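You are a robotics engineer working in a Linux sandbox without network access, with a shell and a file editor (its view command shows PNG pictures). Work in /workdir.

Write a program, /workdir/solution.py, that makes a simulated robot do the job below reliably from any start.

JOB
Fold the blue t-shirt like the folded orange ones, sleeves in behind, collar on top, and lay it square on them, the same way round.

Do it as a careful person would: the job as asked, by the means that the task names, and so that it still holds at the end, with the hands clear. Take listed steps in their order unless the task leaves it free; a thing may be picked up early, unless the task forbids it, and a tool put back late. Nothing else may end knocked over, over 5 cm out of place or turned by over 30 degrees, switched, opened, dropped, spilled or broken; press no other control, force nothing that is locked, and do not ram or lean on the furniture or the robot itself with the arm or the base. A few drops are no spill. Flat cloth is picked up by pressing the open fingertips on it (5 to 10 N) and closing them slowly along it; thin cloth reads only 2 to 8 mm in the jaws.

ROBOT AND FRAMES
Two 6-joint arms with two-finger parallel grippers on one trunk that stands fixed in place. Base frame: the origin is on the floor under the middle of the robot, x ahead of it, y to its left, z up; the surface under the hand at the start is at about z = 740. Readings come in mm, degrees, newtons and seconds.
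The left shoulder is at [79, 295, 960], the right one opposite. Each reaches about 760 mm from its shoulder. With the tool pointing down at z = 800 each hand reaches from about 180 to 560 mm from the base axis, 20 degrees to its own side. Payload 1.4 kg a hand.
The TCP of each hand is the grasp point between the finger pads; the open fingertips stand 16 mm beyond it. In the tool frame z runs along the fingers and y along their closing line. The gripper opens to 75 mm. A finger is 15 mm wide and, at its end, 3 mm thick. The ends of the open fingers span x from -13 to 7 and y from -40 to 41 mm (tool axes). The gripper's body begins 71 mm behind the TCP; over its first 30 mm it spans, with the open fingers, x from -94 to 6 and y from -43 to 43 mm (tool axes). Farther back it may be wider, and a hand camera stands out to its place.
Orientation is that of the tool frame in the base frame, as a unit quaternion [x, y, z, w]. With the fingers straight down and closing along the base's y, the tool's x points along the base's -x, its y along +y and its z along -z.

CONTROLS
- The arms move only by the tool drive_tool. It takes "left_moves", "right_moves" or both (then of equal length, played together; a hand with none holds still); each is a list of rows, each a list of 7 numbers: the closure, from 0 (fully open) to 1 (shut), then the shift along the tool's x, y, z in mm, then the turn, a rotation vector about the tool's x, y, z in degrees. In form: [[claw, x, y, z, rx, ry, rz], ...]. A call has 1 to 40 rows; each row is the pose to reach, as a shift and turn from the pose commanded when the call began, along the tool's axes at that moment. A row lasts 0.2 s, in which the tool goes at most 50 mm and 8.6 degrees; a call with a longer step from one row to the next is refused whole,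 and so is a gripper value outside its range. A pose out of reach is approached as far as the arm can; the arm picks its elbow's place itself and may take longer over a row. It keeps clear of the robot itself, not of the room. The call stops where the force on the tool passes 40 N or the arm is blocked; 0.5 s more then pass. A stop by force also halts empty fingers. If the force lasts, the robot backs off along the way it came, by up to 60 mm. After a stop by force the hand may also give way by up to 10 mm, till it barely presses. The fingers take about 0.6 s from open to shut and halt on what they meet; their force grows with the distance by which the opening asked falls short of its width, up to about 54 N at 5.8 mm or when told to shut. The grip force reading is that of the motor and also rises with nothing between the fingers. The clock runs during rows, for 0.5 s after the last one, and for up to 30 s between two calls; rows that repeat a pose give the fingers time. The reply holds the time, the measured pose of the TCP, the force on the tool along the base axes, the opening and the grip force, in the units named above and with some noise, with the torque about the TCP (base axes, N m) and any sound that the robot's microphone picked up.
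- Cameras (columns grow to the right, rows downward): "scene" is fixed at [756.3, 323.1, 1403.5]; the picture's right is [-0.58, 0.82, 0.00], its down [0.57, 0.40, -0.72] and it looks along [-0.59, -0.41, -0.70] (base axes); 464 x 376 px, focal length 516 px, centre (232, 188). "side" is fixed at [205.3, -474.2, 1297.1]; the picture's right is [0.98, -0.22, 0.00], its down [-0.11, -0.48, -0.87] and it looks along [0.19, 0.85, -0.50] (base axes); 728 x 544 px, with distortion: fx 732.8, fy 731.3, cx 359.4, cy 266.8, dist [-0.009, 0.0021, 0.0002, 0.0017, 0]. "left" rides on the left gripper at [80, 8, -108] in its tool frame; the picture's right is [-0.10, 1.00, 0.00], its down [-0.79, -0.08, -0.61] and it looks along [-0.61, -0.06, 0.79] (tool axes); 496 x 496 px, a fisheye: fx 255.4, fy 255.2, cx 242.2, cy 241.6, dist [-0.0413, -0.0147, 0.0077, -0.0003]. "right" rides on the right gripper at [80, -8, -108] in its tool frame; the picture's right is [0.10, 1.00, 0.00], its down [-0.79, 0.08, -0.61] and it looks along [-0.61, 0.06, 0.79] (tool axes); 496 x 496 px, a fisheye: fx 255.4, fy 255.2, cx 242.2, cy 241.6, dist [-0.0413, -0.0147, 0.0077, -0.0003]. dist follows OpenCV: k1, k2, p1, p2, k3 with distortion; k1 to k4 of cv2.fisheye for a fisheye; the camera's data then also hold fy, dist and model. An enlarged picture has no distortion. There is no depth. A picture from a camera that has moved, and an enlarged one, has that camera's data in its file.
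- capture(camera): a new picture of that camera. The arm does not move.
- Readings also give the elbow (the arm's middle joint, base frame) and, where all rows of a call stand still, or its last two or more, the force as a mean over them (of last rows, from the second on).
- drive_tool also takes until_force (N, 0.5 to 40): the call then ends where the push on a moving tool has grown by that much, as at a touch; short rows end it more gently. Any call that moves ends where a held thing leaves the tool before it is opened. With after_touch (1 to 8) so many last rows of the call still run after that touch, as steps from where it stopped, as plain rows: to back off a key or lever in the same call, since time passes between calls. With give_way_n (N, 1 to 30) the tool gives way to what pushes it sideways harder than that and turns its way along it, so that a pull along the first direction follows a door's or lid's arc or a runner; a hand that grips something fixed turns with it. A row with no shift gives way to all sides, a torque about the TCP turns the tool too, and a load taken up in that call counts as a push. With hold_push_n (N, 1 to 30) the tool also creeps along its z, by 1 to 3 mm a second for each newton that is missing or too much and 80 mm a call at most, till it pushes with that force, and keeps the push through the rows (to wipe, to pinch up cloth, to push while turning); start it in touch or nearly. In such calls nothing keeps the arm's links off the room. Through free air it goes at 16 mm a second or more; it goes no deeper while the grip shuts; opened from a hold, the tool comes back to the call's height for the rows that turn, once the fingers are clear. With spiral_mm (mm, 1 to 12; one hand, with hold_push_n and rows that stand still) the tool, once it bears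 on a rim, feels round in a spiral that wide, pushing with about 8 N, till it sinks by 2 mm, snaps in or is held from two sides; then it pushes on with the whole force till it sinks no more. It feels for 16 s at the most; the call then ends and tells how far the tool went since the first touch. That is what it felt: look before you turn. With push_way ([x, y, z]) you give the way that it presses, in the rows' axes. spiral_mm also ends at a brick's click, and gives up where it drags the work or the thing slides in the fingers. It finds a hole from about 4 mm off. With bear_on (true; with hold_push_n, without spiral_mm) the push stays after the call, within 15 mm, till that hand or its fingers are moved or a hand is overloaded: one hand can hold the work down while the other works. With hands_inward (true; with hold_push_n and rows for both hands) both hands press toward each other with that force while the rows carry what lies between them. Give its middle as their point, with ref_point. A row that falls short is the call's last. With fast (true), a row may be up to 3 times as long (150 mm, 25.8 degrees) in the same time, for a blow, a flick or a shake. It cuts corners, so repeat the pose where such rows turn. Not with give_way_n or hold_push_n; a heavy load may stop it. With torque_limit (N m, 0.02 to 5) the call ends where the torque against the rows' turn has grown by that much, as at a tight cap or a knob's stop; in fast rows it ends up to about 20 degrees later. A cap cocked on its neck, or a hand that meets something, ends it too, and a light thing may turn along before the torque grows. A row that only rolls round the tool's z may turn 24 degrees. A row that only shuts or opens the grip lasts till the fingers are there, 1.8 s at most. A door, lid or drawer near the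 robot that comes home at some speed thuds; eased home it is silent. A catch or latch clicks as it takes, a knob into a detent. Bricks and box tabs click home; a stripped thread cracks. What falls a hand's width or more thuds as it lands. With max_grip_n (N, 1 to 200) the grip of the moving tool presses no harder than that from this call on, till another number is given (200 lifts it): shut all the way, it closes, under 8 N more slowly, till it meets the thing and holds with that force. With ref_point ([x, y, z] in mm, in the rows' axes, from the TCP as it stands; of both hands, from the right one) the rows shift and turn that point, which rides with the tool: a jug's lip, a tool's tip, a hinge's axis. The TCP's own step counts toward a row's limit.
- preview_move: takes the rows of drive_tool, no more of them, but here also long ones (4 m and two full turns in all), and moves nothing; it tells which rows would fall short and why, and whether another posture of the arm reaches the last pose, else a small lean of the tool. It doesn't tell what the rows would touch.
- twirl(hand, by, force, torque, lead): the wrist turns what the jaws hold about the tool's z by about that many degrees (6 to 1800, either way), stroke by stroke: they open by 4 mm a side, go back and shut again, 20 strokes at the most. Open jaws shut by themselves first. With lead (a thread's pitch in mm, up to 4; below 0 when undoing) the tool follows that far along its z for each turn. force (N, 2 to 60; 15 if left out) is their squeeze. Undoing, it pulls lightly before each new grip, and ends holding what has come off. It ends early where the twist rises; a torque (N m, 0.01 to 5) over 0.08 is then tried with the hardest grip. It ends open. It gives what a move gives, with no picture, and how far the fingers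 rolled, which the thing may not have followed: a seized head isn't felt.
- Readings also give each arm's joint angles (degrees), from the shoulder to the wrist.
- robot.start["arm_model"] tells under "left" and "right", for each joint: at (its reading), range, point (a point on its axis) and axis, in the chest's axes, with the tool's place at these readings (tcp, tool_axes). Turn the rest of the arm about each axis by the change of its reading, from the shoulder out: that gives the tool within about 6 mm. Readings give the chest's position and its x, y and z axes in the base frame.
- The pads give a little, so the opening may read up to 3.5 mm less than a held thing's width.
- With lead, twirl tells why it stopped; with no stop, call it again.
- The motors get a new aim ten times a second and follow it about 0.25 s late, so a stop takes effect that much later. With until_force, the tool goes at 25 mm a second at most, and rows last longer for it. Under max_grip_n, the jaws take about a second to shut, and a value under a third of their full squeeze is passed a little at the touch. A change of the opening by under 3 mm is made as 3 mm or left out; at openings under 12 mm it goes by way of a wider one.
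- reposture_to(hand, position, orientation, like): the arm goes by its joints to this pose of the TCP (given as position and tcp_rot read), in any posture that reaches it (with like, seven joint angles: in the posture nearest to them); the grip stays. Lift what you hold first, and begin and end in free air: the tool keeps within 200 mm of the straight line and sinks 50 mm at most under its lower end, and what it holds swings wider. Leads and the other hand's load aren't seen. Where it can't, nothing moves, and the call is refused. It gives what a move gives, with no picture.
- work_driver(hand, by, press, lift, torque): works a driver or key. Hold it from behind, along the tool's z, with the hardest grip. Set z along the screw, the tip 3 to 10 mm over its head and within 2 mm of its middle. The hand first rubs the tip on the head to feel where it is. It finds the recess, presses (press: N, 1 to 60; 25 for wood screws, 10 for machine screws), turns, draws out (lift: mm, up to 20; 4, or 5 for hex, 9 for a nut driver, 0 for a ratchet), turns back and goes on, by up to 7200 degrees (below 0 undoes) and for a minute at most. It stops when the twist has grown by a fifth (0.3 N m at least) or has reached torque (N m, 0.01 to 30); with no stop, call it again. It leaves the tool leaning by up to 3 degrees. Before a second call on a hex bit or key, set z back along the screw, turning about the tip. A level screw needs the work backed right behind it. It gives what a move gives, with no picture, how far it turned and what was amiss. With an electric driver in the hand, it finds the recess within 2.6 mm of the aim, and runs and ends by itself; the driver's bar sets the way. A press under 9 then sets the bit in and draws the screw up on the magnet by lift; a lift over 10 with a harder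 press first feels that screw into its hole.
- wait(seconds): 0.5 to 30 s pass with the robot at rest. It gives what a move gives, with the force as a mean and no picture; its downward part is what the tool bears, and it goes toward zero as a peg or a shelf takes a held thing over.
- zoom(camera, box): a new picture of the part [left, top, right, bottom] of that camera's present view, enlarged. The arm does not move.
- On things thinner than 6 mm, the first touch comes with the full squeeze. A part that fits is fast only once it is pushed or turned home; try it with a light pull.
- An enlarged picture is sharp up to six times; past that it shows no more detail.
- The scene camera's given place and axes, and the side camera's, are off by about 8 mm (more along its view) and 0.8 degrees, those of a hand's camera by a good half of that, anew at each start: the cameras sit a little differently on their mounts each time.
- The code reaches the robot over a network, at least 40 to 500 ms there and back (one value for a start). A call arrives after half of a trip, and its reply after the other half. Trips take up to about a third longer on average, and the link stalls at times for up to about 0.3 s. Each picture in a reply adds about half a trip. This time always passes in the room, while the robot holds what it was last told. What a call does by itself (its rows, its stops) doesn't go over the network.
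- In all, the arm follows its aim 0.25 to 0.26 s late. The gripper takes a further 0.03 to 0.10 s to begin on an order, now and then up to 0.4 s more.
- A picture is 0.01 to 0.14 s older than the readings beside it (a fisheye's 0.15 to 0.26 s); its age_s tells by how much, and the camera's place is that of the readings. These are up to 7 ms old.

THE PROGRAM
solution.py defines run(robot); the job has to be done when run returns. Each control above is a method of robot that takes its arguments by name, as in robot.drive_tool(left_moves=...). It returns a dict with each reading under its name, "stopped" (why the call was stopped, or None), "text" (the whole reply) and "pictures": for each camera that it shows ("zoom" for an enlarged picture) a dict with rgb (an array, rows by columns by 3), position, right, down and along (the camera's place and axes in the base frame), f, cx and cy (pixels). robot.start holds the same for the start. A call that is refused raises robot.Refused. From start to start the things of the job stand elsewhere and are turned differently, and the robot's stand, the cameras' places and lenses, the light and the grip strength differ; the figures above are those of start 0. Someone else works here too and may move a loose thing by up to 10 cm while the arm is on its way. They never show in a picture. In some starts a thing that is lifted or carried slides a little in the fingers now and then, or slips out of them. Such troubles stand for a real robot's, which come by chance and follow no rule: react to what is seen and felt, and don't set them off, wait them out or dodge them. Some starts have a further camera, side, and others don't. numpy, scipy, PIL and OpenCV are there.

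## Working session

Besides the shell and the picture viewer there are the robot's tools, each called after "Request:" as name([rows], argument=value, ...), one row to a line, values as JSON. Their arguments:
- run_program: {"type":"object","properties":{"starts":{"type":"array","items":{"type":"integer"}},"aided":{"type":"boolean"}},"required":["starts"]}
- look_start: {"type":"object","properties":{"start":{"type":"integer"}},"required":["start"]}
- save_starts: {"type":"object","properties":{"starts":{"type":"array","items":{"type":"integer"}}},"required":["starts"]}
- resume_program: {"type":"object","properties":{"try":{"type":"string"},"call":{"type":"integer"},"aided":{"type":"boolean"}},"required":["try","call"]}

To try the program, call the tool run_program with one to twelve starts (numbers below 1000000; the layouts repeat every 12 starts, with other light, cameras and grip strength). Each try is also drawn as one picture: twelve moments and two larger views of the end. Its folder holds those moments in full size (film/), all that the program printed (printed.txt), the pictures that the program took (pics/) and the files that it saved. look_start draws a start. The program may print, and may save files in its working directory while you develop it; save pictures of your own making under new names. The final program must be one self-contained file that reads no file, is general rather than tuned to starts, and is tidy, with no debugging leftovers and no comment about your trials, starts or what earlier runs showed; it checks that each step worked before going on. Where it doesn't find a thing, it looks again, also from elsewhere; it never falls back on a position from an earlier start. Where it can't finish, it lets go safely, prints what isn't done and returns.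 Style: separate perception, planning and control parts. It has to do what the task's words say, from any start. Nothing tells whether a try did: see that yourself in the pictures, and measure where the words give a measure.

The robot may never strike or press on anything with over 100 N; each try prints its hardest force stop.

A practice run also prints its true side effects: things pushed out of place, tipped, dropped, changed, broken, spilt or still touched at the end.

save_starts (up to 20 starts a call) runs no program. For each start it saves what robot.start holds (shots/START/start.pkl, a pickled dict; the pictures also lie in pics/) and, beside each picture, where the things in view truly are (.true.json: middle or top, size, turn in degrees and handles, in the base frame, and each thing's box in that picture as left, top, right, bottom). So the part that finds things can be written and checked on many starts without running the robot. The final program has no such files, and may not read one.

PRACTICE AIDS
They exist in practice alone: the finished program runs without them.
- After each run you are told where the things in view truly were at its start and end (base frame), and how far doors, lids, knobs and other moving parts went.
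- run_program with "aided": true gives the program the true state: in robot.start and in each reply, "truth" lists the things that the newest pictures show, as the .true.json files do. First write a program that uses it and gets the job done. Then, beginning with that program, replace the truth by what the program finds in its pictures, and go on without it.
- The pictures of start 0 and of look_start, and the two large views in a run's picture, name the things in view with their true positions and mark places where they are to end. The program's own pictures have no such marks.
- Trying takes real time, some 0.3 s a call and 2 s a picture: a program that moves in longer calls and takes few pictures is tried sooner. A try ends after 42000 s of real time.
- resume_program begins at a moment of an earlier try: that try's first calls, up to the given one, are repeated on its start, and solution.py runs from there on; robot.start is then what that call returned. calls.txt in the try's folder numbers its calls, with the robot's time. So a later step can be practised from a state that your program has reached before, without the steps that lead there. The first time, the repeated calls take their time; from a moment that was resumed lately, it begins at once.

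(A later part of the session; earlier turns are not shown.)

View /tmp/m.png

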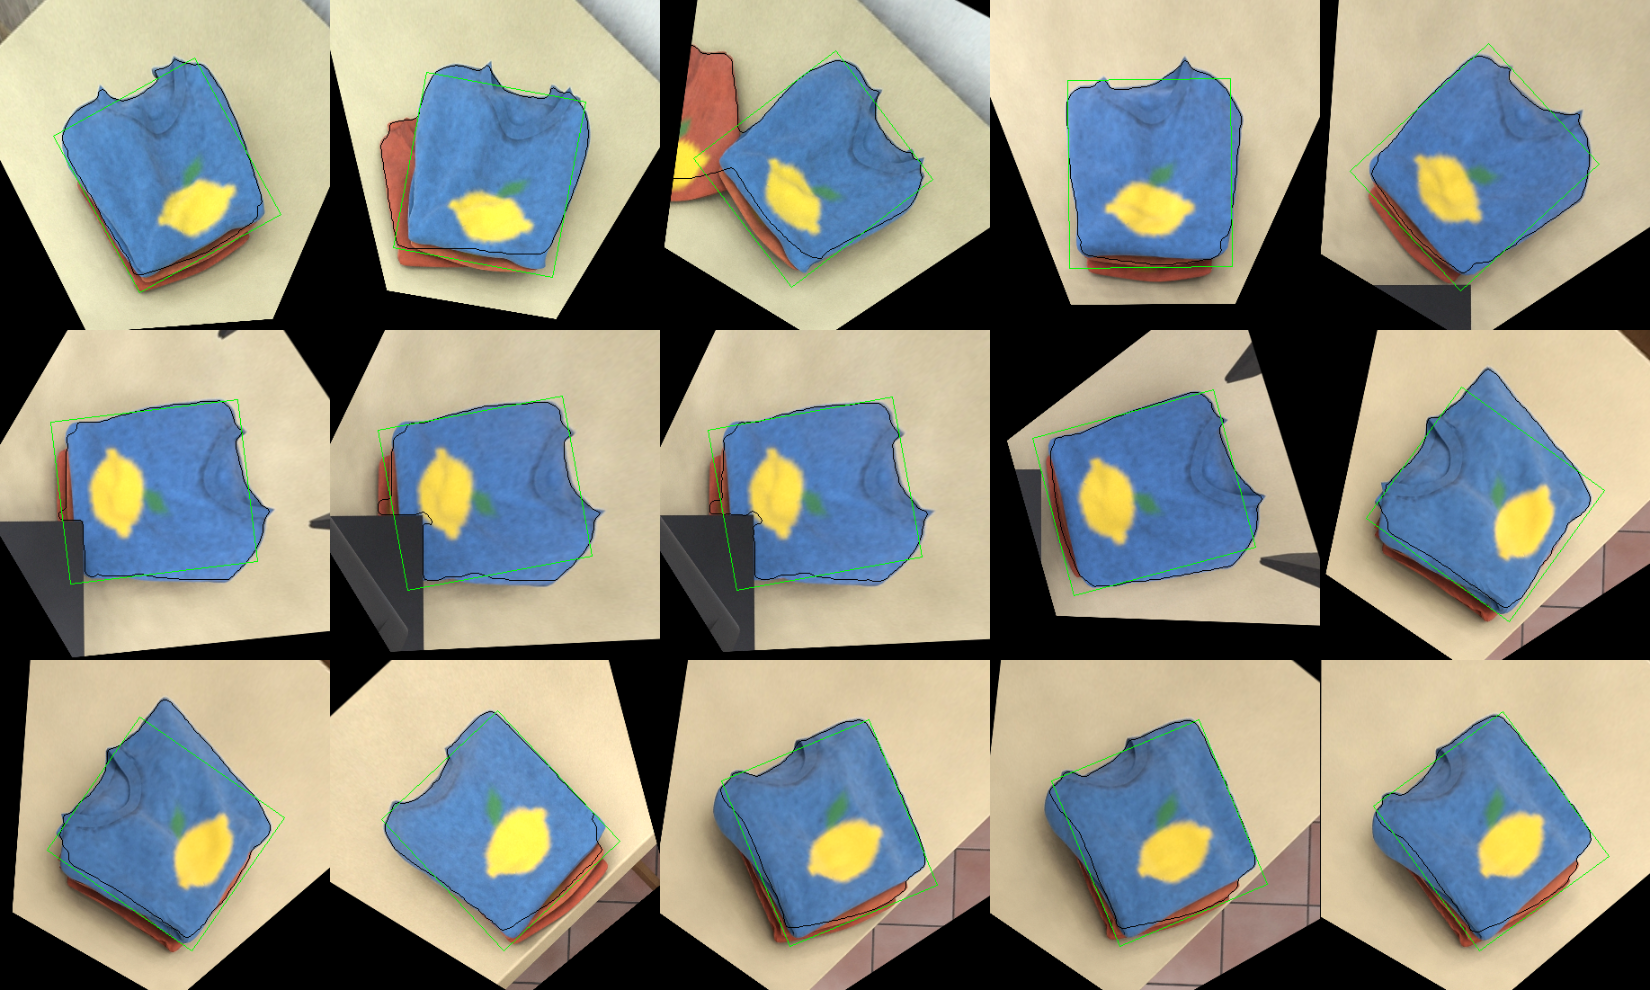

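```bash
cd /workdir; cat solution.py; ls dev src; wc -l src/*.py; cat dev/trial.py; cat dev/build.py
```

```text
import sys; sys.path.insert(0,'/workdir/dev')
def run(robot):
    import trial; trial.trial(robot,limit=9000)
dev:
__pycache__
bear.py
brief.sh
build.py
cal_0.pkl
cal_1.pkl
cal_2.pkl
cal_3.pkl
cal_4.pkl
cal_5.pkl
cal_6.pkl
cal_7.pkl
cal_edges.pkl
chain.py
clr.py
dbg.py
dl.py
dry.py
dry2.py
dry3.py
dry8.py
dry9.py
ed.py
endg.py
exp8.py
exp9.py
exp_d.py
exp_drag.py
exp_m1.py
exp_m3.py
exp_push.py
exp_pv.py
exp_r.py
exp_t.py
f1.py
fake.py
ff.py
fin.py
fit2.py
folds.py
fric.py
fric2.py
fuzz.py
gal.py
gal2.py
gaps.py
geo.py
hemf.py
hh.py
holds.py
keep.pkl
keepfit.pkl
kit.py
known.py
lib0.py
log.txt
looks.py
low.py
masks.pkl
masks.py
masks2.pkl
mk32.py
mkstates.py
mont.py
old
pile1.py
pk.py
pl.py
pleat.py
rot.py
rows.py
rp.py
seq.py
seqs.py
seqs.sh
sheet.py
sheet_left.png
sheet_right.png
sheet_scene.png
sheet_side.png
short.py
shoves.py
shv.py
snaps.py
sol.py
sol040.py
sol042.py
sol043.py
sol048.py
states.py
strp.py
syn.py
syn2.py
syn3.py
t_b.py
trial.py
trig.py
twist.py
under.py
under2.py
walk.py
why.py

src:
a_base.py
b_vision.py
c_survey.py
c_tshirt.py
d_plan.py
e_legs.py
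f_pile.py
f_steps.py
g_control.py
h_job.py
   181 src/a_base.py
   314 src/b_vision.py
   142 src/c_survey.py
   185 src/c_tshirt.py
   305 src/d_plan.py
   310 src/e_legs.py
   221 src/f_pile.py
   623 src/f_steps.py
    98 src/g_control.py
   404 src/h_job.py
  2783 total
"""dev wrapper: runs the job with logs, drawings and saved states"""
from dbg import *
import sol,glob
from sol import *
from kit import mine
def mosaic(pictures,centre,z,half=380,cell=1.5):
    g=Grid(centre-half,centre+half,cell);best=np.full(g.shape,-1e9);im=np.zeros((*g.shape,3),np.float32)
    for p in pictures:
        px=g.pixels(p,z);ok=sample(~grow(shrink(p.robot(),2),4),px)>.9
        w=np.where(ok,-norm(g.points-p.position[:2])*(1 if p.fisheye is not None else .3),-1e8);u=w>best;im[u]=sample(p.rgb,px)[u];best[u]=w[u]
    im=np.clip(im*1.25,0,255).astype(np.uint8)[...,::-1].transpose(1,0,2)[::-1,::-1].copy()
    return im,lambda P:np.round(g.shape[0]-1-g.to_cells(np.asarray(P)[...,:2])[...,::-1]).astype(np.int32)
def slim(p): return dict(hand=p.hand,joints=p.joints,rgb=cv2.imencode(".jpg",np.clip(p.rgb,0,255).astype(np.uint8),[cv2.IMWRITE_JPEG_QUALITY,96,cv2.IMWRITE_JPEG_SAMPLING_FACTOR,cv2.IMWRITE_JPEG_SAMPLING_FACTOR_444])[1],cx=p.centre[0],cy=p.centre[1],f=p.focal[0],fy=p.focal[1],dist=p.fisheye,model='fisheye' if p.fisheye is not None else '',position=p.position,axes=p.axes)
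def fat(d):
    if d['rgb'].ndim<3: d={**d,'rgb':cv2.imdecode(d['rgb'],1)}
    p=Picture(d['hand'],d,d['joints']);p.position,p.axes=d['position'],d['axes'];return p
def f0(x): return np.round(x).astype(int).tolist()
def rect(r): return f'c{f0(r.centre)} a{r.angle:.1f} L{r.length:.0f} W{r.width:.0f}'
class View:
    "the newest top view, drawn on as plans are made"
    im=None
    @classmethod
    def save(c):
        if c.im is not None: cv2.imwrite(c.name,c.im)
    @classmethod
    def poly(c,P,col=(0,0,255),closed=True):
        if c.im is not None: cv2.polylines(c.im,[c.T(P)],closed,col,1);c.save()
    @classmethod
    def mark(c,p,t='',col=(0,255,0)):
        if c.im is not None: q=tuple(c.T(p).tolist());cv2.circle(c.im,q,3,col,-1);cv2.putText(c.im,t,(q[0]+5,q[1]-3),0,.45,col,1);c.save()
    @classmethod
    def text(c,t):
        if c.im is not None: c.line+=16;cv2.putText(c.im,t,(4,c.line),0,.5,(0,0,0),3);cv2.putText(c.im,t,(4,c.line),0,.5,(255,255,255),1);c.save()
_Survey=sol.Survey
class Survey(_Survey):
    def __init__(s,pictures,*a): super().__init__(pictures,*a);s.pictures=pictures
sol.Survey=Survey
def wrapfn(owner,name,after):
    old=getattr(owner,name)
    def new(*a,**k): t=time.time();r=old(*a,**k);after(r,*a,**k);return r
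    setattr(owner,name,new)
def said(*a): log('>>',*a)
def _lie(r,s,survey,laid):
    said('lie score',round(s.spread.score),'origin',f0(s.spread.origin),'angle',round(s.spread.angle),'wings',round(s.wing(1),2),round(s.wing(-1),2),'face',survey.face_up);View.poly(s.spread.on_table(SHIRT));View.text(f'fit {s.spread.score:.0f}')
wrapfn(sol.Lie,'__init__',_lie)
def _spreading(r,s,lie,holds,start):
    if not r: return said('NO HOLD')
    holds=sorted(holds,key=lambda h:h.cost);h,poses,lay=r;col=h.collar;said('HOLD',h.kind,round(h.cost,1),'rank',[x.cost for x in holds].index(h.cost),'up',round(float(h.upright),1),[s.collar_hand[0]],'gap',round(norm(h.spots[0]-h.spots[1])),'slack',True,'lay',f0(lay.span.middle),lay.span.angle,round(lay.travel),round(lay.cost,1),col,'| first',[(x.kind,round(float(x.cost),1)) for x in holds[:5]]);View.text(f'{h.kind} {h.cost:.1f} {col or ""} {lay.travel:.0f}')
wrapfn(sol.Planner,'spreading',_spreading)
wrapfn(sol.Planner,'packet_lay',lambda r,*a:said('packet lay',f0(r.span.middle),r.span.angle,round(r.travel),round(r.cost,1),f0(r.span.yaws)))

wrapfn(_Survey,'box',lambda r,s,up:(said('box',rect(r),'ragged',round(r.outside(s.outline).max()),round(r.outside(s.outline).min())),View.poly(r.corners(),(0,255,255)),View.text(rect(r))))
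wrapfn(_Survey,'frame',lambda r,s,up:said('frame',rect(r)))
wrapfn(sol.Planner,'pile_lay',lambda r,*a:said('pile lay',f0(r[0].span.middle),round(float(r[0].span.angle)),round(r[0].span.gap),round(r[1])))
def prof(S,B): return [round(np.ptp(S.shape.stretch(B.point(a*B.length,0),left_of(B.along)))) for a in(-.42,-.2,0,.2,.38)]
def _flaw(name):
    def f(r,S,B,*a): said(name,round(float(r),2),'w',prof(S,B),'bounds',f0(S.bounds(B)),'out',round(B.outside(S.outline).max()),'fill',round(S.area/np.ptp(S.bounds(B),axis=0).prod(),2),'print',f0(B.local(S.print_centre)),'crease',round(S.crease_area(B.point(B.length/2,0))));View.text(f'{name} {r:.2f}')
    wrapfn(sol,name,f)
for n in('strip_flaw','packet_flaw','stack_flaw'): _flaw(n)
class Trial(Job):
    def __init__(s,robot):
        super().__init__(robot);s.robot=robot;s.k=0;s.step='start'
    def survey(s,poses,colour,heights):
        S=super().survey(poses,colour,heights);s.k+=1;b=blue(s.robot.truth);tag=f'{s.k:02d}_{s.step}_{colour.__name__.replace("blue_or_orange","both")}'
        pickle.dump(dict(pictures=[slim(p) for p in S.pictures],table=s.calibration.table,heights=heights,truth=s.robot.truth,pile=s.space.pile,laid=s.laid,yaw=bearing(mine(s.calibration,[1,0,0])),call=s.robot.n),open(f'look_{tag}.pkl','wb'))
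        small=heights!=FLAT and s.step!='halve'
        View.im,View.T=mosaic(S.pictures,S.centre if S.found else np.array([450,0.]),TABLE_Z+heights[-1],*((200,.8) if small else (375,1.5)));View.name=f'top_{tag}.png';View.line=0;View.text(f's{start_no()} {tag}')
        if S.found: View.poly(S.outline,(255,255,255))
        if colour is Picture.blue:
            if s.space.pile: View.poly(s.space.pile.corners(),(0,128,255))
            if b and 'own_corners' in b:
                for p,n in zip(b['own_corners']+[b['neck']],['H0','H1','S0','S1','N']): View.mark(mine(s.calibration,p),n,(0,255,255))
        said('LOOK',tag,'area',int(S.area),'print',int(S.print_area),'cut',S.cut_off,'centre',f0(S.centre) if S.found else None,{k:v for k,v in (b or {}).items() if k in('lies_open','top_z')+(() if heights==FLAT else('corners',))})
        if heights not in(FLAT,FOLDED): said('truth',[(t['name'][:8],f0(mine(s.calibration,t['centre'])),t.get('yaw'),t.get('tilt')) for t in s.robot.seen if 'shirt' in t['name']])
        return S
    def pinch(s,poses,*a):
        for h,p in poses.items(): View.mark(p,h[0].upper())
        try: super().pinch(poses,*a)
        finally: said('pinch',*[(h[0],f0(p[[0,1,3,4]]),'err',f0((s.arms.pose(h)-p)[:3]),s.arms.opening(h)) for h,p in poses.items()])
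    def pull_taut(s,span,height): r=super().pull_taut(span,height);said('taut',round(span.gap),'->',round(r));return r
    def tow(s,t):
        said('tow',t.hand,[(f0(p),round(h),round(float(w))) for p,h,w in t.stops]);View.poly(np.array([p for p,_,_ in t.stops]),(0,255,0),False);super().tow(t)
    def shove(s,t):
        said('shove',t.pusher,'from',rect(s.space.pile),'to',rect(t.end),'goal',rect(t.goal),f0(t.poses[0]),f0(t.poses[-1]));View.poly(t.poses,(0,255,0),False);super().shove(t)
    def look_at_pile(s,*a): super().look_at_pile(*a);said('pile',rect(s.space.pile),'slip',f0(s.slip))
    def pile_under(s,S): r=super().pile_under(S);said('under',rect(s.space.pile),'->',rect(r));return r
    def set_down(s): said('SET DOWN',traceback.format_exc(limit=-2));super().set_down()
    def store(s,name):
        d={k:v for k,v in s.__dict__.items() if k not in('arms','robot','planner','space','store')};d.update(aims=s.arms.aims,row=s.arms.row,pile=s.space.pile,next=name)
        pickle.dump(d,open(f'state_{s.robot.n:03d}_{name}.pkl','wb'))
def stepper(name):
    def step(s,*a):
        if not a or name=='spread': s.store(name)
        s.step=name;said('STEP',name,'call',s.robot.n,'t',s.arms.reply['time_s']);return getattr(Job,name)(s,*a)
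    step.__name__=name;setattr(Trial,name,step)
for n in ('fetch','spread','tuck','halve','stack','inspect','restore'): stepper(n)
class Timeout(BaseException): pass
def trial(robot,state=None,limit=7200,cls=None):
    robot=Spy(robot)
    if state: robot.start={**robot.start,'pictures':pickle.load(open('/workdir/shots/0/start.pkl','rb'))['pictures']}
    job=(cls or Trial)(robot);sol.print=lambda *a:said('PRINT',*a);t0=time.time();store=job.store
    def timed(name):
        store(name)
        if time.time()-t0>limit*(1 if len(glob.glob(os.getcwd().split('_start')[0]+'_start*/done.txt'))<10 else .7) and name in('spread','fetch'): raise Timeout
    job.store=timed
    try:
        if state:
            d=pickle.load(open(f'/workdir/runs/{state}.pkl','rb'));job.calibration=job.arms.calibration=job.space.calibration=d.pop('calibration')
            job.arms.aims,job.arms.row,job.space.pile,first=(d.pop(k) for k in('aims','row','pile','next'));job.__dict__.update(d);job.laid=job.laid if hasattr(job.laid,'ends') else None;job.pile_home=job.pile_home or job.space.pile;job.planner=Planner(job.space,job.pile_home);robot.n=int(state.split('state_')[1][:3])
            job.go_on(getattr(job,first))
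        else: job.do()
        said('DONE',job.undone,job.pile_astray)
    except Timeout: said('TIMEOUT')
    except Exception: said('FAILED',traceback.format_exc())
    open('done.txt','w');said('END',robot.truth);print(open('log.txt').read().count('STEP'),'steps',[l for l in open('log.txt') if l.startswith('>> ') and l[3:7] in('DONE','TIME','FAIL')])
_rows=sol.Route.rows
def rows(s):
    try: return _rows(s)
    except Unreachable:
        least,P=s._bend();m=s.space.margins(P);m[~np.array(s.slack).any((1,2))]=9;k,j=np.unravel_index(m.argmin(),m.shape)
        t=f"NO ROOM point {k}/{len(P)} {[h+n for h in 'LR' for n in ('1','2','3','4','5','6','body','below')][j] if j<16 else 'arms'} {least:.1f} {f0(P[k])} from {f0(P[0])} to {f0(P[-1])}"
        (said if 'runs' in os.getcwd() else print)(t);raise
sol.Route.rows=rows
_add_lay=sol.add_lay
def add_lay(route,span,travel,hang,rest,*a,**k):
    if span.toes is not None: said('lay start',[f0(p) for p in span.moved(travel).poses(route.space,hang).values()],'held',f0(span.tilts),'toes',f0(span.toes),'skews',f0(span.skews),'end',[f0(p) for p in span.poses(route.space,rest).values()])
    _add_lay(route,span,travel,hang,rest,*a,**k)
sol.add_lay=add_lay
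import glob,sys
src=''.join(open(f).read() for f in sorted(glob.glob('/workdir/src/*.py')))
open('/workdir/dev/sol.py','w').write(src)
```

```bash
cd /workdir; cat src/h_job.py
```

```text
# ======================================================================================
# The job. Each step looks whether the one before it worked, acts, and names the step that follows.
# ======================================================================================

MAX_STEPS = 66  # after so many the shirt is not spread again
LAST_STEPS = 14  # so many more may finish what is begun
STEPS_TO_REFOLD = 12
MENDED = 8.0  # by so much the sides of the folded shirt come right as it is carried to the pile
LIGHT_PULL = 30.0  # by so much the hands aim beyond the length of the cloth that they lay out
FOUR_LAYERS = 4.9  # the least that they read in the jaws
SKIM = 2.5  # how much higher than where it has pressed on the table a hand pushes the pile
MOST_SLIP, SHEARED = 12.0, 36.0  # of the upper orange shirt on the lower: for laying the blue one, and for pushing on
PILE_RIM = np.array([6.0, 8.0])  # by so much the rounded pile is longer and wider than it looks


class Job:
    def __init__(self, robot):
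        self.calibration = Calibration(robot.start)
        self.arms = Arms(robot, self.calibration)
        self.space = self.arms.space
        self.planner = self.laid = self.stacked = self.shoved = None
        self.pile_home = self.print_home = self.slip = None
        self.whereabouts = np.array([450.0, 0.0])
        self.random = np.random.default_rng(0)
        self.creep = FOLD_CREEP
        self.steps = self.lays = self.squarings = 0
        self.tried, self.balked, self.pushed, self.pile_seen = [], [], False, False
        self.undone = "the blue shirt is not folded"

    def do(self):
        self.get_bearings()
        self.go_on(self.spread)
        if self.pile_astray:
            self.steps = MAX_STEPS
            self.go_on(self.restore)

    def go_on(self, step):
        """Take step after step. One that fails is tried again with more care, and at last given up for another."""
        resorts = {self.spread: (3, self.fetch), self.stack: (6, self.spread), self.inspect: (3, self.restore),
                   self.restore: (6, self.begin_again)}
        failures = 0
        while step and self.steps < MAX_STEPS + LAST_STEPS * (step not in (self.fetch, self.spread)):
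            self.steps += 0.4 if step in (self.stack, self.restore) else 1
            self.space.caution = 7.0 * (failures % 3)
            try:
                step, failures = step(), 0
            except (Failure, ValueError, self.arms.robot.Refused) as trouble:
                print(f"{step.__name__}: {trouble}")
                self.set_down()
                patience, resort = resorts.get(step, (3, self.spread))
                step, failures = (step, failures + 1) if failures + 1 < patience else (resort, 0)

    @property
    def tolerance(self):
        """How large a flaw is let pass on the way: more as the chances to do better run out."""
        return np.interp(self.steps, [MAX_STEPS / 3, MAX_STEPS], [1.0, 1.3])

    @property
    def pattern(self):
        """The size of a folded shirt. The pile looks larger than that if it is seen aslant or has been sheared."""
        return min(self.pile_home, self.space.pile, key=lambda pile: pile.length * pile.width)

    def varied(self, hold):
        """The hold at a cost that keeps the job from going round in circles."""
        if hold.kind == "outline":
            return replace(hold, cost=hold.cost + np.clip(0.1 * (len(self.tried) - 5), 0, 0.5) * self.random.uniform(-1, 1))
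        return replace(hold, cost=hold.cost + 0.6 * max(self.tried[-5:].count(hold.kind) - 1, 0))

    def hopeless(self, hold, survey):
        """Whether this is one more poor hold after many that have not opened the shirt."""
        return (hold.cost > 5 and survey.area < 100e3 and len(self.tried) >= 6 and "alone" not in self.tried[-7:]
                and set(self.tried[-3:]) <= {"outline", "hem"})

    # ---- Looking ----

    def take_pictures(self, poses):
        with self.arms.route() as route:
            route.swing({hand: poses.get(hand, survey_pose(hand, self.whereabouts)) for hand in HANDS}, QUICK)
            route.pause(2)
        return [self.arms.picture(hand) for hand in poses]

    def sweep(self):
        return [picture for joints in SWEEP
                for picture in self.take_pictures({hand: pose_at(hand, np.array(joints, float)) for hand in HANDS})]

    def search(self, colour, heights, pictures=None):
        """Roughly where the garment of this colour is, from the picture of a sweep that shows it best."""
        surveys = [Survey([picture], self.calibration.table, colour, heights) for picture in pictures or self.sweep()]
        found = [survey for survey in surveys if survey.found]
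        if not found:
            raise Failure(f"nothing {colour.__name__} is on the table")
        return max(found, key=lambda survey: survey.plumpness + 0.3 * survey.face_up).centre

    def get_bearings(self):
        pictures = self.sweep()
        if self.calibration.fit(pictures) < 0.6 and self.calibration.fit(self.sweep()) < 0.4:
            raise Failure("the table's edges are not clear")
        self.arms.take_bearings()
        pictures = [self.calibration.locate(picture) for picture in pictures]
        self.whereabouts = self.search(Picture.blue, FLAT, pictures)
        self.look_at_pile(self.search(Picture.orange, PILED, pictures))

    def survey(self, poses, colour, heights):
        pictures = self.take_pictures(poses)
        survey = Survey(pictures, self.calibration.table, colour, heights)
        if survey.found:
            outline = at_height(survey.outline, heights[-1])
            pictures = [self.arms.picture(picture.hand, picture.box_around(outline)) for picture in pictures]
            survey = Survey(pictures, self.calibration.table, colour, heights)
        return survey

    def overlook(self, place):
        near = min(HANDS, key=lambda hand: norm(place - shoulder(hand)[:2]))
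        return {near: overlook_pose(self.space, near, place)}

    def note_pile(self, pile):
        """The pile is seen to stand here. A way of shoving that has hardly moved it is remembered."""
        if self.shoved and norm(pile.centre - self.shoved.pile.centre) < self.shoved.stroke / 2 - 15:
            self.balked.append(self.shoved.pusher)
        self.space.pile, self.shoved, self.pile_seen = pile, None, True
        self.pile_home = self.pile_home if self.pushed else pile
        self.planner = Planner(self.space, self.pile_home, self.balked)

    def look_at_pile(self, place):
        for _ in range(3):
            survey = self.survey(self.overlook(place), Picture.orange, PILED)
            if survey.found and survey.face_up and (not survey.cut_off or norm(survey.centre - place) < 25):
                seen = Rectangle.around(survey.outline).facing(survey.centre - survey.print_centre)
                self.print_home = self.print_home if self.pushed else seen.local(survey.print_centre)
                self.slip = 2 * (seen.local(survey.print_centre) - self.print_home)
                return self.note_pile(Rectangle(seen.centre, seen.angle, *PILE_RIM + [seen.length, seen.width]))
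            place = survey.centre if survey.found else self.search(Picture.orange, PILED)
        raise Failure("the pile of orange shirts was not found")

    def look_at_shirt(self, heights=FLAT):
        for attempt in range(3):
            poses = {} if heights == STACKED else {hand: survey_pose(hand, self.whereabouts) for hand in HANDS}
            if attempt == 1 or not poses:
                poses.update(self.overlook(self.whereabouts))
            survey = self.survey(poses, Picture.blue, heights)
            self.whereabouts = survey.centre if survey.found else self.search(Picture.blue, FLAT)
            if survey.found and (attempt == 2 or not survey.cut_off):
                return survey
        raise Failure("the blue shirt was not found")

    # ---- Handling ----

    def pinch(self, poses, width, slide=(0.0, 0.0)):
        with self.arms.route() as route:
            add_pinch(route, poses, width, slide)
        if not all(self.arms.holds_cloth(hand) for hand in poses):
            raise Failure("a pinch came up empty")

    def pinch_through(self, poses):
        """Pinch the strip, and once more where the jaws have missed the side that is folded in."""
        self.pinch(poses, WIDE)
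        thin = [hand for hand in HANDS if self.arms.opening(hand) < FOUR_LAYERS]
        if thin:
            with contextlib.suppress(Unreachable), self.arms.route() as route:
                add_second_bite(route, thin)

    def pull_taut(self, span, height):
        """Spread the hands till they lag behind their aim; returns the gap to aim at for a light pull. The cloth
        stretches by about as much as the arms lag."""
        lag = 0.0
        with contextlib.suppress(Unreachable):
            while lag < 20 and span.gap < 600:
                with self.arms.route() as route:
                    route.move(span.moved(wider=55).poses(self.space, height), BRISK)
                    route.pause(1)
                span = span.moved(wider=55)
                lag = span.gap - norm(self.arms.pose("left")[:3] - self.arms.pose("right")[:3])
        return span.gap - max(2 * lag - LIGHT_PULL, 0)

    def tow(self, tow):
        self.pinch({tow.hand: tow.pose}, NARROW, -(GRIP - 3) * heading(tow.stops[0][2]))
        with self.arms.route() as route:
            add_tow(route, tow.hand, tow.stops)
        self.whereabouts = tow.stops[-1][0] - 100 * heading(tow.stops[-1][2])

    def shove(self, shove):
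        """Feel for the table beside the pile and push along it, or drag the pile by its top."""
        hand, add_legs, rise, self.shoved = shove.pusher.hand, add_drag, 0.0, shove
        if isinstance(shove.pusher, Pusher):
            with self.arms.route() as route:
                add_probe(route, hand, backed(shove.poses[0]), shove.pusher.width)
            add_legs, rise = add_shove, np.clip(self.arms.pose(hand)[2] - TABLE_Z, -14, 12) + SKIM
        self.space.pile, self.pushed, self.pile_seen = None, True, False
        try:
            with self.arms.route(rise) as route:
                add_legs(route, hand, shove.poses)
        finally:
            self.space.pile = shove.end

    def set_down(self):
        """After a mishap: lay on the table whatever still hangs from the hands, open the jaws and lift them."""
        for attempt in range(4):
            self.arms.take_bearings()
            holding = [hand for hand in HANDS if self.arms.holds_cloth(hand) and self.arms.pose(hand)[2] > TABLE_Z + 100]
            try:
                with self.arms.route() as route:
                    route.jaws([hand for hand in HANDS if hand not in holding], OPENING)
                    route.pause(2)
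                    if len(holding) == 2 and attempt == 0:
                        add_plain_lay(route, self.planner.home)
                    elif holding:
                        add_lowering(route, holding[-1], self.planner.lowerings[holding[-1]].span.moved(wider=-60 * attempt))
                    add_retreat(route, 30.0 * attempt)
                if holding:
                    self.laid, self.whereabouts = None, self.planner.home.span.moved(150).middle
                return
            except Failure as trouble:
                print(f"letting go: {trouble}")
        self.arms.open_jaws()

    @property
    def pile_astray(self):
        return self.pushed and misplacement(self.space.pile, self.pile_home) > 1.5

    # ---- Steps ----

    def fetch(self, survey=None):
        """One hand takes the shirt by a corner, lets all the rest fall free and lays it where both hands reach it. From
        the pile it is taken by its fold, so that hem and collar fall apart."""
        survey = survey or self.look_at_shirt(STACKED if self.stacked else FLAT)
        corners = [corner for corner in survey.corners() if not self.stacked or self.space.pile.local(corner.tip)[0] < 0]
        hand, pose = self.planner.fetching(corners or survey.corners(), self.laid)
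        span = self.planner.lowerings[hand].span
        with self.arms.route() as route:
            route.move({OTHER[hand]: parked(OTHER[hand])}, QUICK)
        self.laid, self.undone, self.tried = None, "the blue shirt is not folded", self.tried + ["alone"]
        self.pinch({hand: pose}, WIDE)
        self.stacked, self.pile_seen, self.whereabouts = None, self.pile_seen and not self.stacked, span.middle
        laid = Laid("alone", [span.place(hand)] * 2, [self.arms.opening(hand)], unit(span.middle - span.place(hand)), (1, 0))
        with self.arms.route() as route:
            route.shift([hand], [0, 0, 60], BRISK)
            add_lowering(route, hand, span, shakes=2)
        self.laid = laid
        return self.spread

    def spread(self, survey=None):
        """Hang the shirt from both hands, shake it and lay it out; from a fold line, this makes the first long fold."""
        if not self.pile_seen:
            self.look_at_pile(self.space.pile.centre)
        survey = survey or self.look_at_shirt()
        if self.space.pile.outside(survey.outline).min() < -25:
            return self.fetch(survey)
        shoves = self.planner.clearing(Rectangle.around(survey.outline))
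        if shoves:
            self.shove(shoves[0])
            return self.spread
        lie = Lie(survey, self.laid)
        plan = self.planner.spreading(lie, [self.varied(hold) for hold in possible_holds(lie, self.laid, self.creep)], self.arms.row)
        if not plan or self.hopeless(plan[0], survey):
            return self.fetch(survey)
        hold, poses, lay = plan
        self.tried.append(hold.kind)
        self.pinch(poses, hold.width)
        counts = 1 + self.laid.times_held(hold.spots) if self.laid else (1, 1)
        thicknesses, height = [self.arms.opening(hand) for hand in HANDS], hold.hang + 70
        with self.arms.route() as route:
            hanging = add_hanging(route, lay, height)
        self.laid, gap = None, self.pull_taut(hanging, height)
        hanging, lay = replace(hanging, gap=gap - 10), self.planner.widened(lay, hold, gap, self.arms.row)
        with contextlib.suppress(Unreachable), self.arms.route() as route:
            route.move(hanging.poses(self.space, height), BRISK)
            add_shakes(route, hanging, height)
        with self.arms.route() as route:
            add_spreading(route, lay, hold)
        self.laid = Laid(hold.kind, [lay.span.place(hand) for hand in HANDS], thicknesses,
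                         np.sign(lay.travel) * heading(lay.span.angle), counts)
        self.whereabouts = lay.span.moved(0.45 * lay.travel).middle
        return self.tuck if hold.collar else self.spread

    def tuck(self):
        """Fold the second side in behind, which leaves a strip."""
        survey = self.look_at_shirt()
        off, fold = second_fold(Lie(survey, self.laid), self.tolerance)
        self.creep = np.clip(self.creep - np.clip(off / 2, -10, 10), FOLD_CREEP - 20, FOLD_CREEP + 20)
        if fold is None:
            return self.spread(survey)
        poses, way = self.planner.tucking(*fold)
        self.pinch(poses, NARROW, GRIP * fold[1])
        with self.arms.route() as route:
            add_tuck(route, Span.held_by(poses), way)
        self.laid, self.tried = None, []
        return self.halve

    def halve(self):
        """Lift the strip by its middle and lay it with the lower half underneath."""
        survey = self.look_at_shirt(FOLDED)
        strip = survey.face_up and survey.frame(survey.print_centre - survey.centre)
        if not strip or strip_flaw(survey, strip) > self.tolerance:
            return self.spread(survey)
        waist = cross_section(survey, strip, strip.length / 2 - FOLDED_LENGTH * min(strip.length / 462, 1))
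        plan = self.planner.halving(waist.moved(wider=-2 * SIDE_INSET), strip.width + 15, self.arms.row)
        if not plan:
            self.tow(self.planner.haul(strip, (0, 180), lambda moved: self.planner.halving_cost(moved.centre, moved.angle)))
            return self.halve
        poses, lay = plan
        self.pinch_through(poses)
        with self.arms.route() as route:
            add_halving(route, lay)
        self.whereabouts, self.lays = lay.span.moved(HALF_HANG / 2).middle, 0
        return self.stack

    def stack(self):
        """Push the pile to where both hands reach over it, square it up and lay the folded shirt on it."""
        survey = self.look_at_shirt(FOLDED)
        packet = survey.face_up and survey.frame(survey.centre - survey.print_centre)
        if not packet or not self.worth_laying(survey, packet):
            return self.spread(survey)
        self.undone = "the folded blue shirt is not on the pile"
        self.look_at_pile(self.space.pile.centre)
        shoves = self.planner.berthing(packet)
        shoves = self.squaring(SHEARED if shoves else MOST_SLIP, packet) or shoves
        if not shoves:
            return self.lay_on_pile(survey, packet)
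        self.shove(shoves[0])
        return self.stack

    def squaring(self, most_slip, garment):
        """The push that squares up the pile, if it needs one."""
        if norm(self.slip) < most_slip + 3 * self.squarings:
            return []
        self.squarings += 1
        return self.planner.squaring(self.slip, garment)

    def worth_laying(self, survey, packet):
        return packet_flaw(survey, packet, self.pattern, MENDED) < 1.3 * self.tolerance

    def lay_on_pile(self, survey, packet):
        fold, chest = (cross_section(survey, packet, along - packet.length / 2) for along in (GRIP + 8, 175))
        poses = self.planner.stacking(fold.moved(wider=-2 * SIDE_INSET))
        self.pinch(poses, NARROW, (GRIP - 3) * packet.along)
        held = Span.held_by({hand: self.arms.pose(hand) for hand in HANDS})
        held = replace(held, floor=self.space.ground(packet.centre), toes=stacking_toes(held, chest.gap))
        self.stacked = None
        with self.arms.route() as route:
            add_stacking(route, held, *self.planner.pile_lay(packet, held))
        self.lays += 1
        return self.inspect

    def pile_under(self, survey):
        """The pile where it was last seen, unless it shows elsewhere from under the shirt."""
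        pile = self.space.pile
        whole = self.survey(self.overlook(pile.centre), Picture.blue_or_orange, (PILED[0], STACKED[-1]))
        bounds = (whole if whole.found else survey).bounds(pile)
        showing = (bounds - survey.bounds(pile)) * [[-1], [1]] > 20
        return replace(pile, centre=pile.point(*(showing * (bounds - pile.bounds)).sum(0)))

    def look_at_stack(self):
        """See the shirt on the pile; the pile under it has moved as the shirt has."""
        self.whereabouts = self.space.pile.centre
        survey = self.look_at_shirt(STACKED)
        packet = survey.frame(self.space.pile.along)
        self.stacked = self.stacked or (self.pile_under(survey), packet)
        self.note_pile(self.stacked[0].carried(self.stacked[1], packet))
        return survey, packet

    def inspect(self):
        """See whether the shirt is neat and lies square on the pile; if it is only askew or flared, lay it again."""
        survey, packet = self.look_at_stack()
        if not survey.face_up or packet_flaw(survey, packet, self.pattern) > 1:
            self.undone = "the blue shirt is not neatly folded"
        elif stack_flaw(survey, self.space.pile) > 1:
            self.undone = "the blue shirt does not lie square on the pile"
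        else:
            self.undone = None
        if self.undone and self.lays < 3 and survey.face_up and self.worth_laying(survey, packet):
            return self.lay_on_pile(survey, packet)
        return self.restore

    def restore(self):
        """Push the pile back to where it stood."""
        if self.stacked:
            garment, lowest = None, self.pile_under(self.look_at_stack()[0])
            self.slip = lowest.local(self.space.pile.centre)
        else:
            garment = Rectangle.around(self.look_at_shirt().outline)
            self.look_at_pile(self.space.pile.centre)
        shoves = self.squaring(SHEARED, garment) or self.pushed and self.planner.homing(garment)
        if shoves:
            self.shove(shoves[0])
            return self.restore
        return self.begin_again()

    def begin_again(self):
        """If the shirt on the pile will not do, take it off and fold it anew."""
        return self.fetch if self.undone and self.steps < MAX_STEPS - STEPS_TO_REFOLD else None


def run(robot):
    job = Job(robot)
    try:
        job.do()
    except (Failure, robot.Refused) as trouble:
        print(f"Gave up: {trouble}")
    job.set_down()
    print(f"Not done: {job.undone}." if job.undone else "The blue shirt lies folded on the pile.")
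    if job.pile_astray:
        print("Not done: the pile is not back where it stood.")
```

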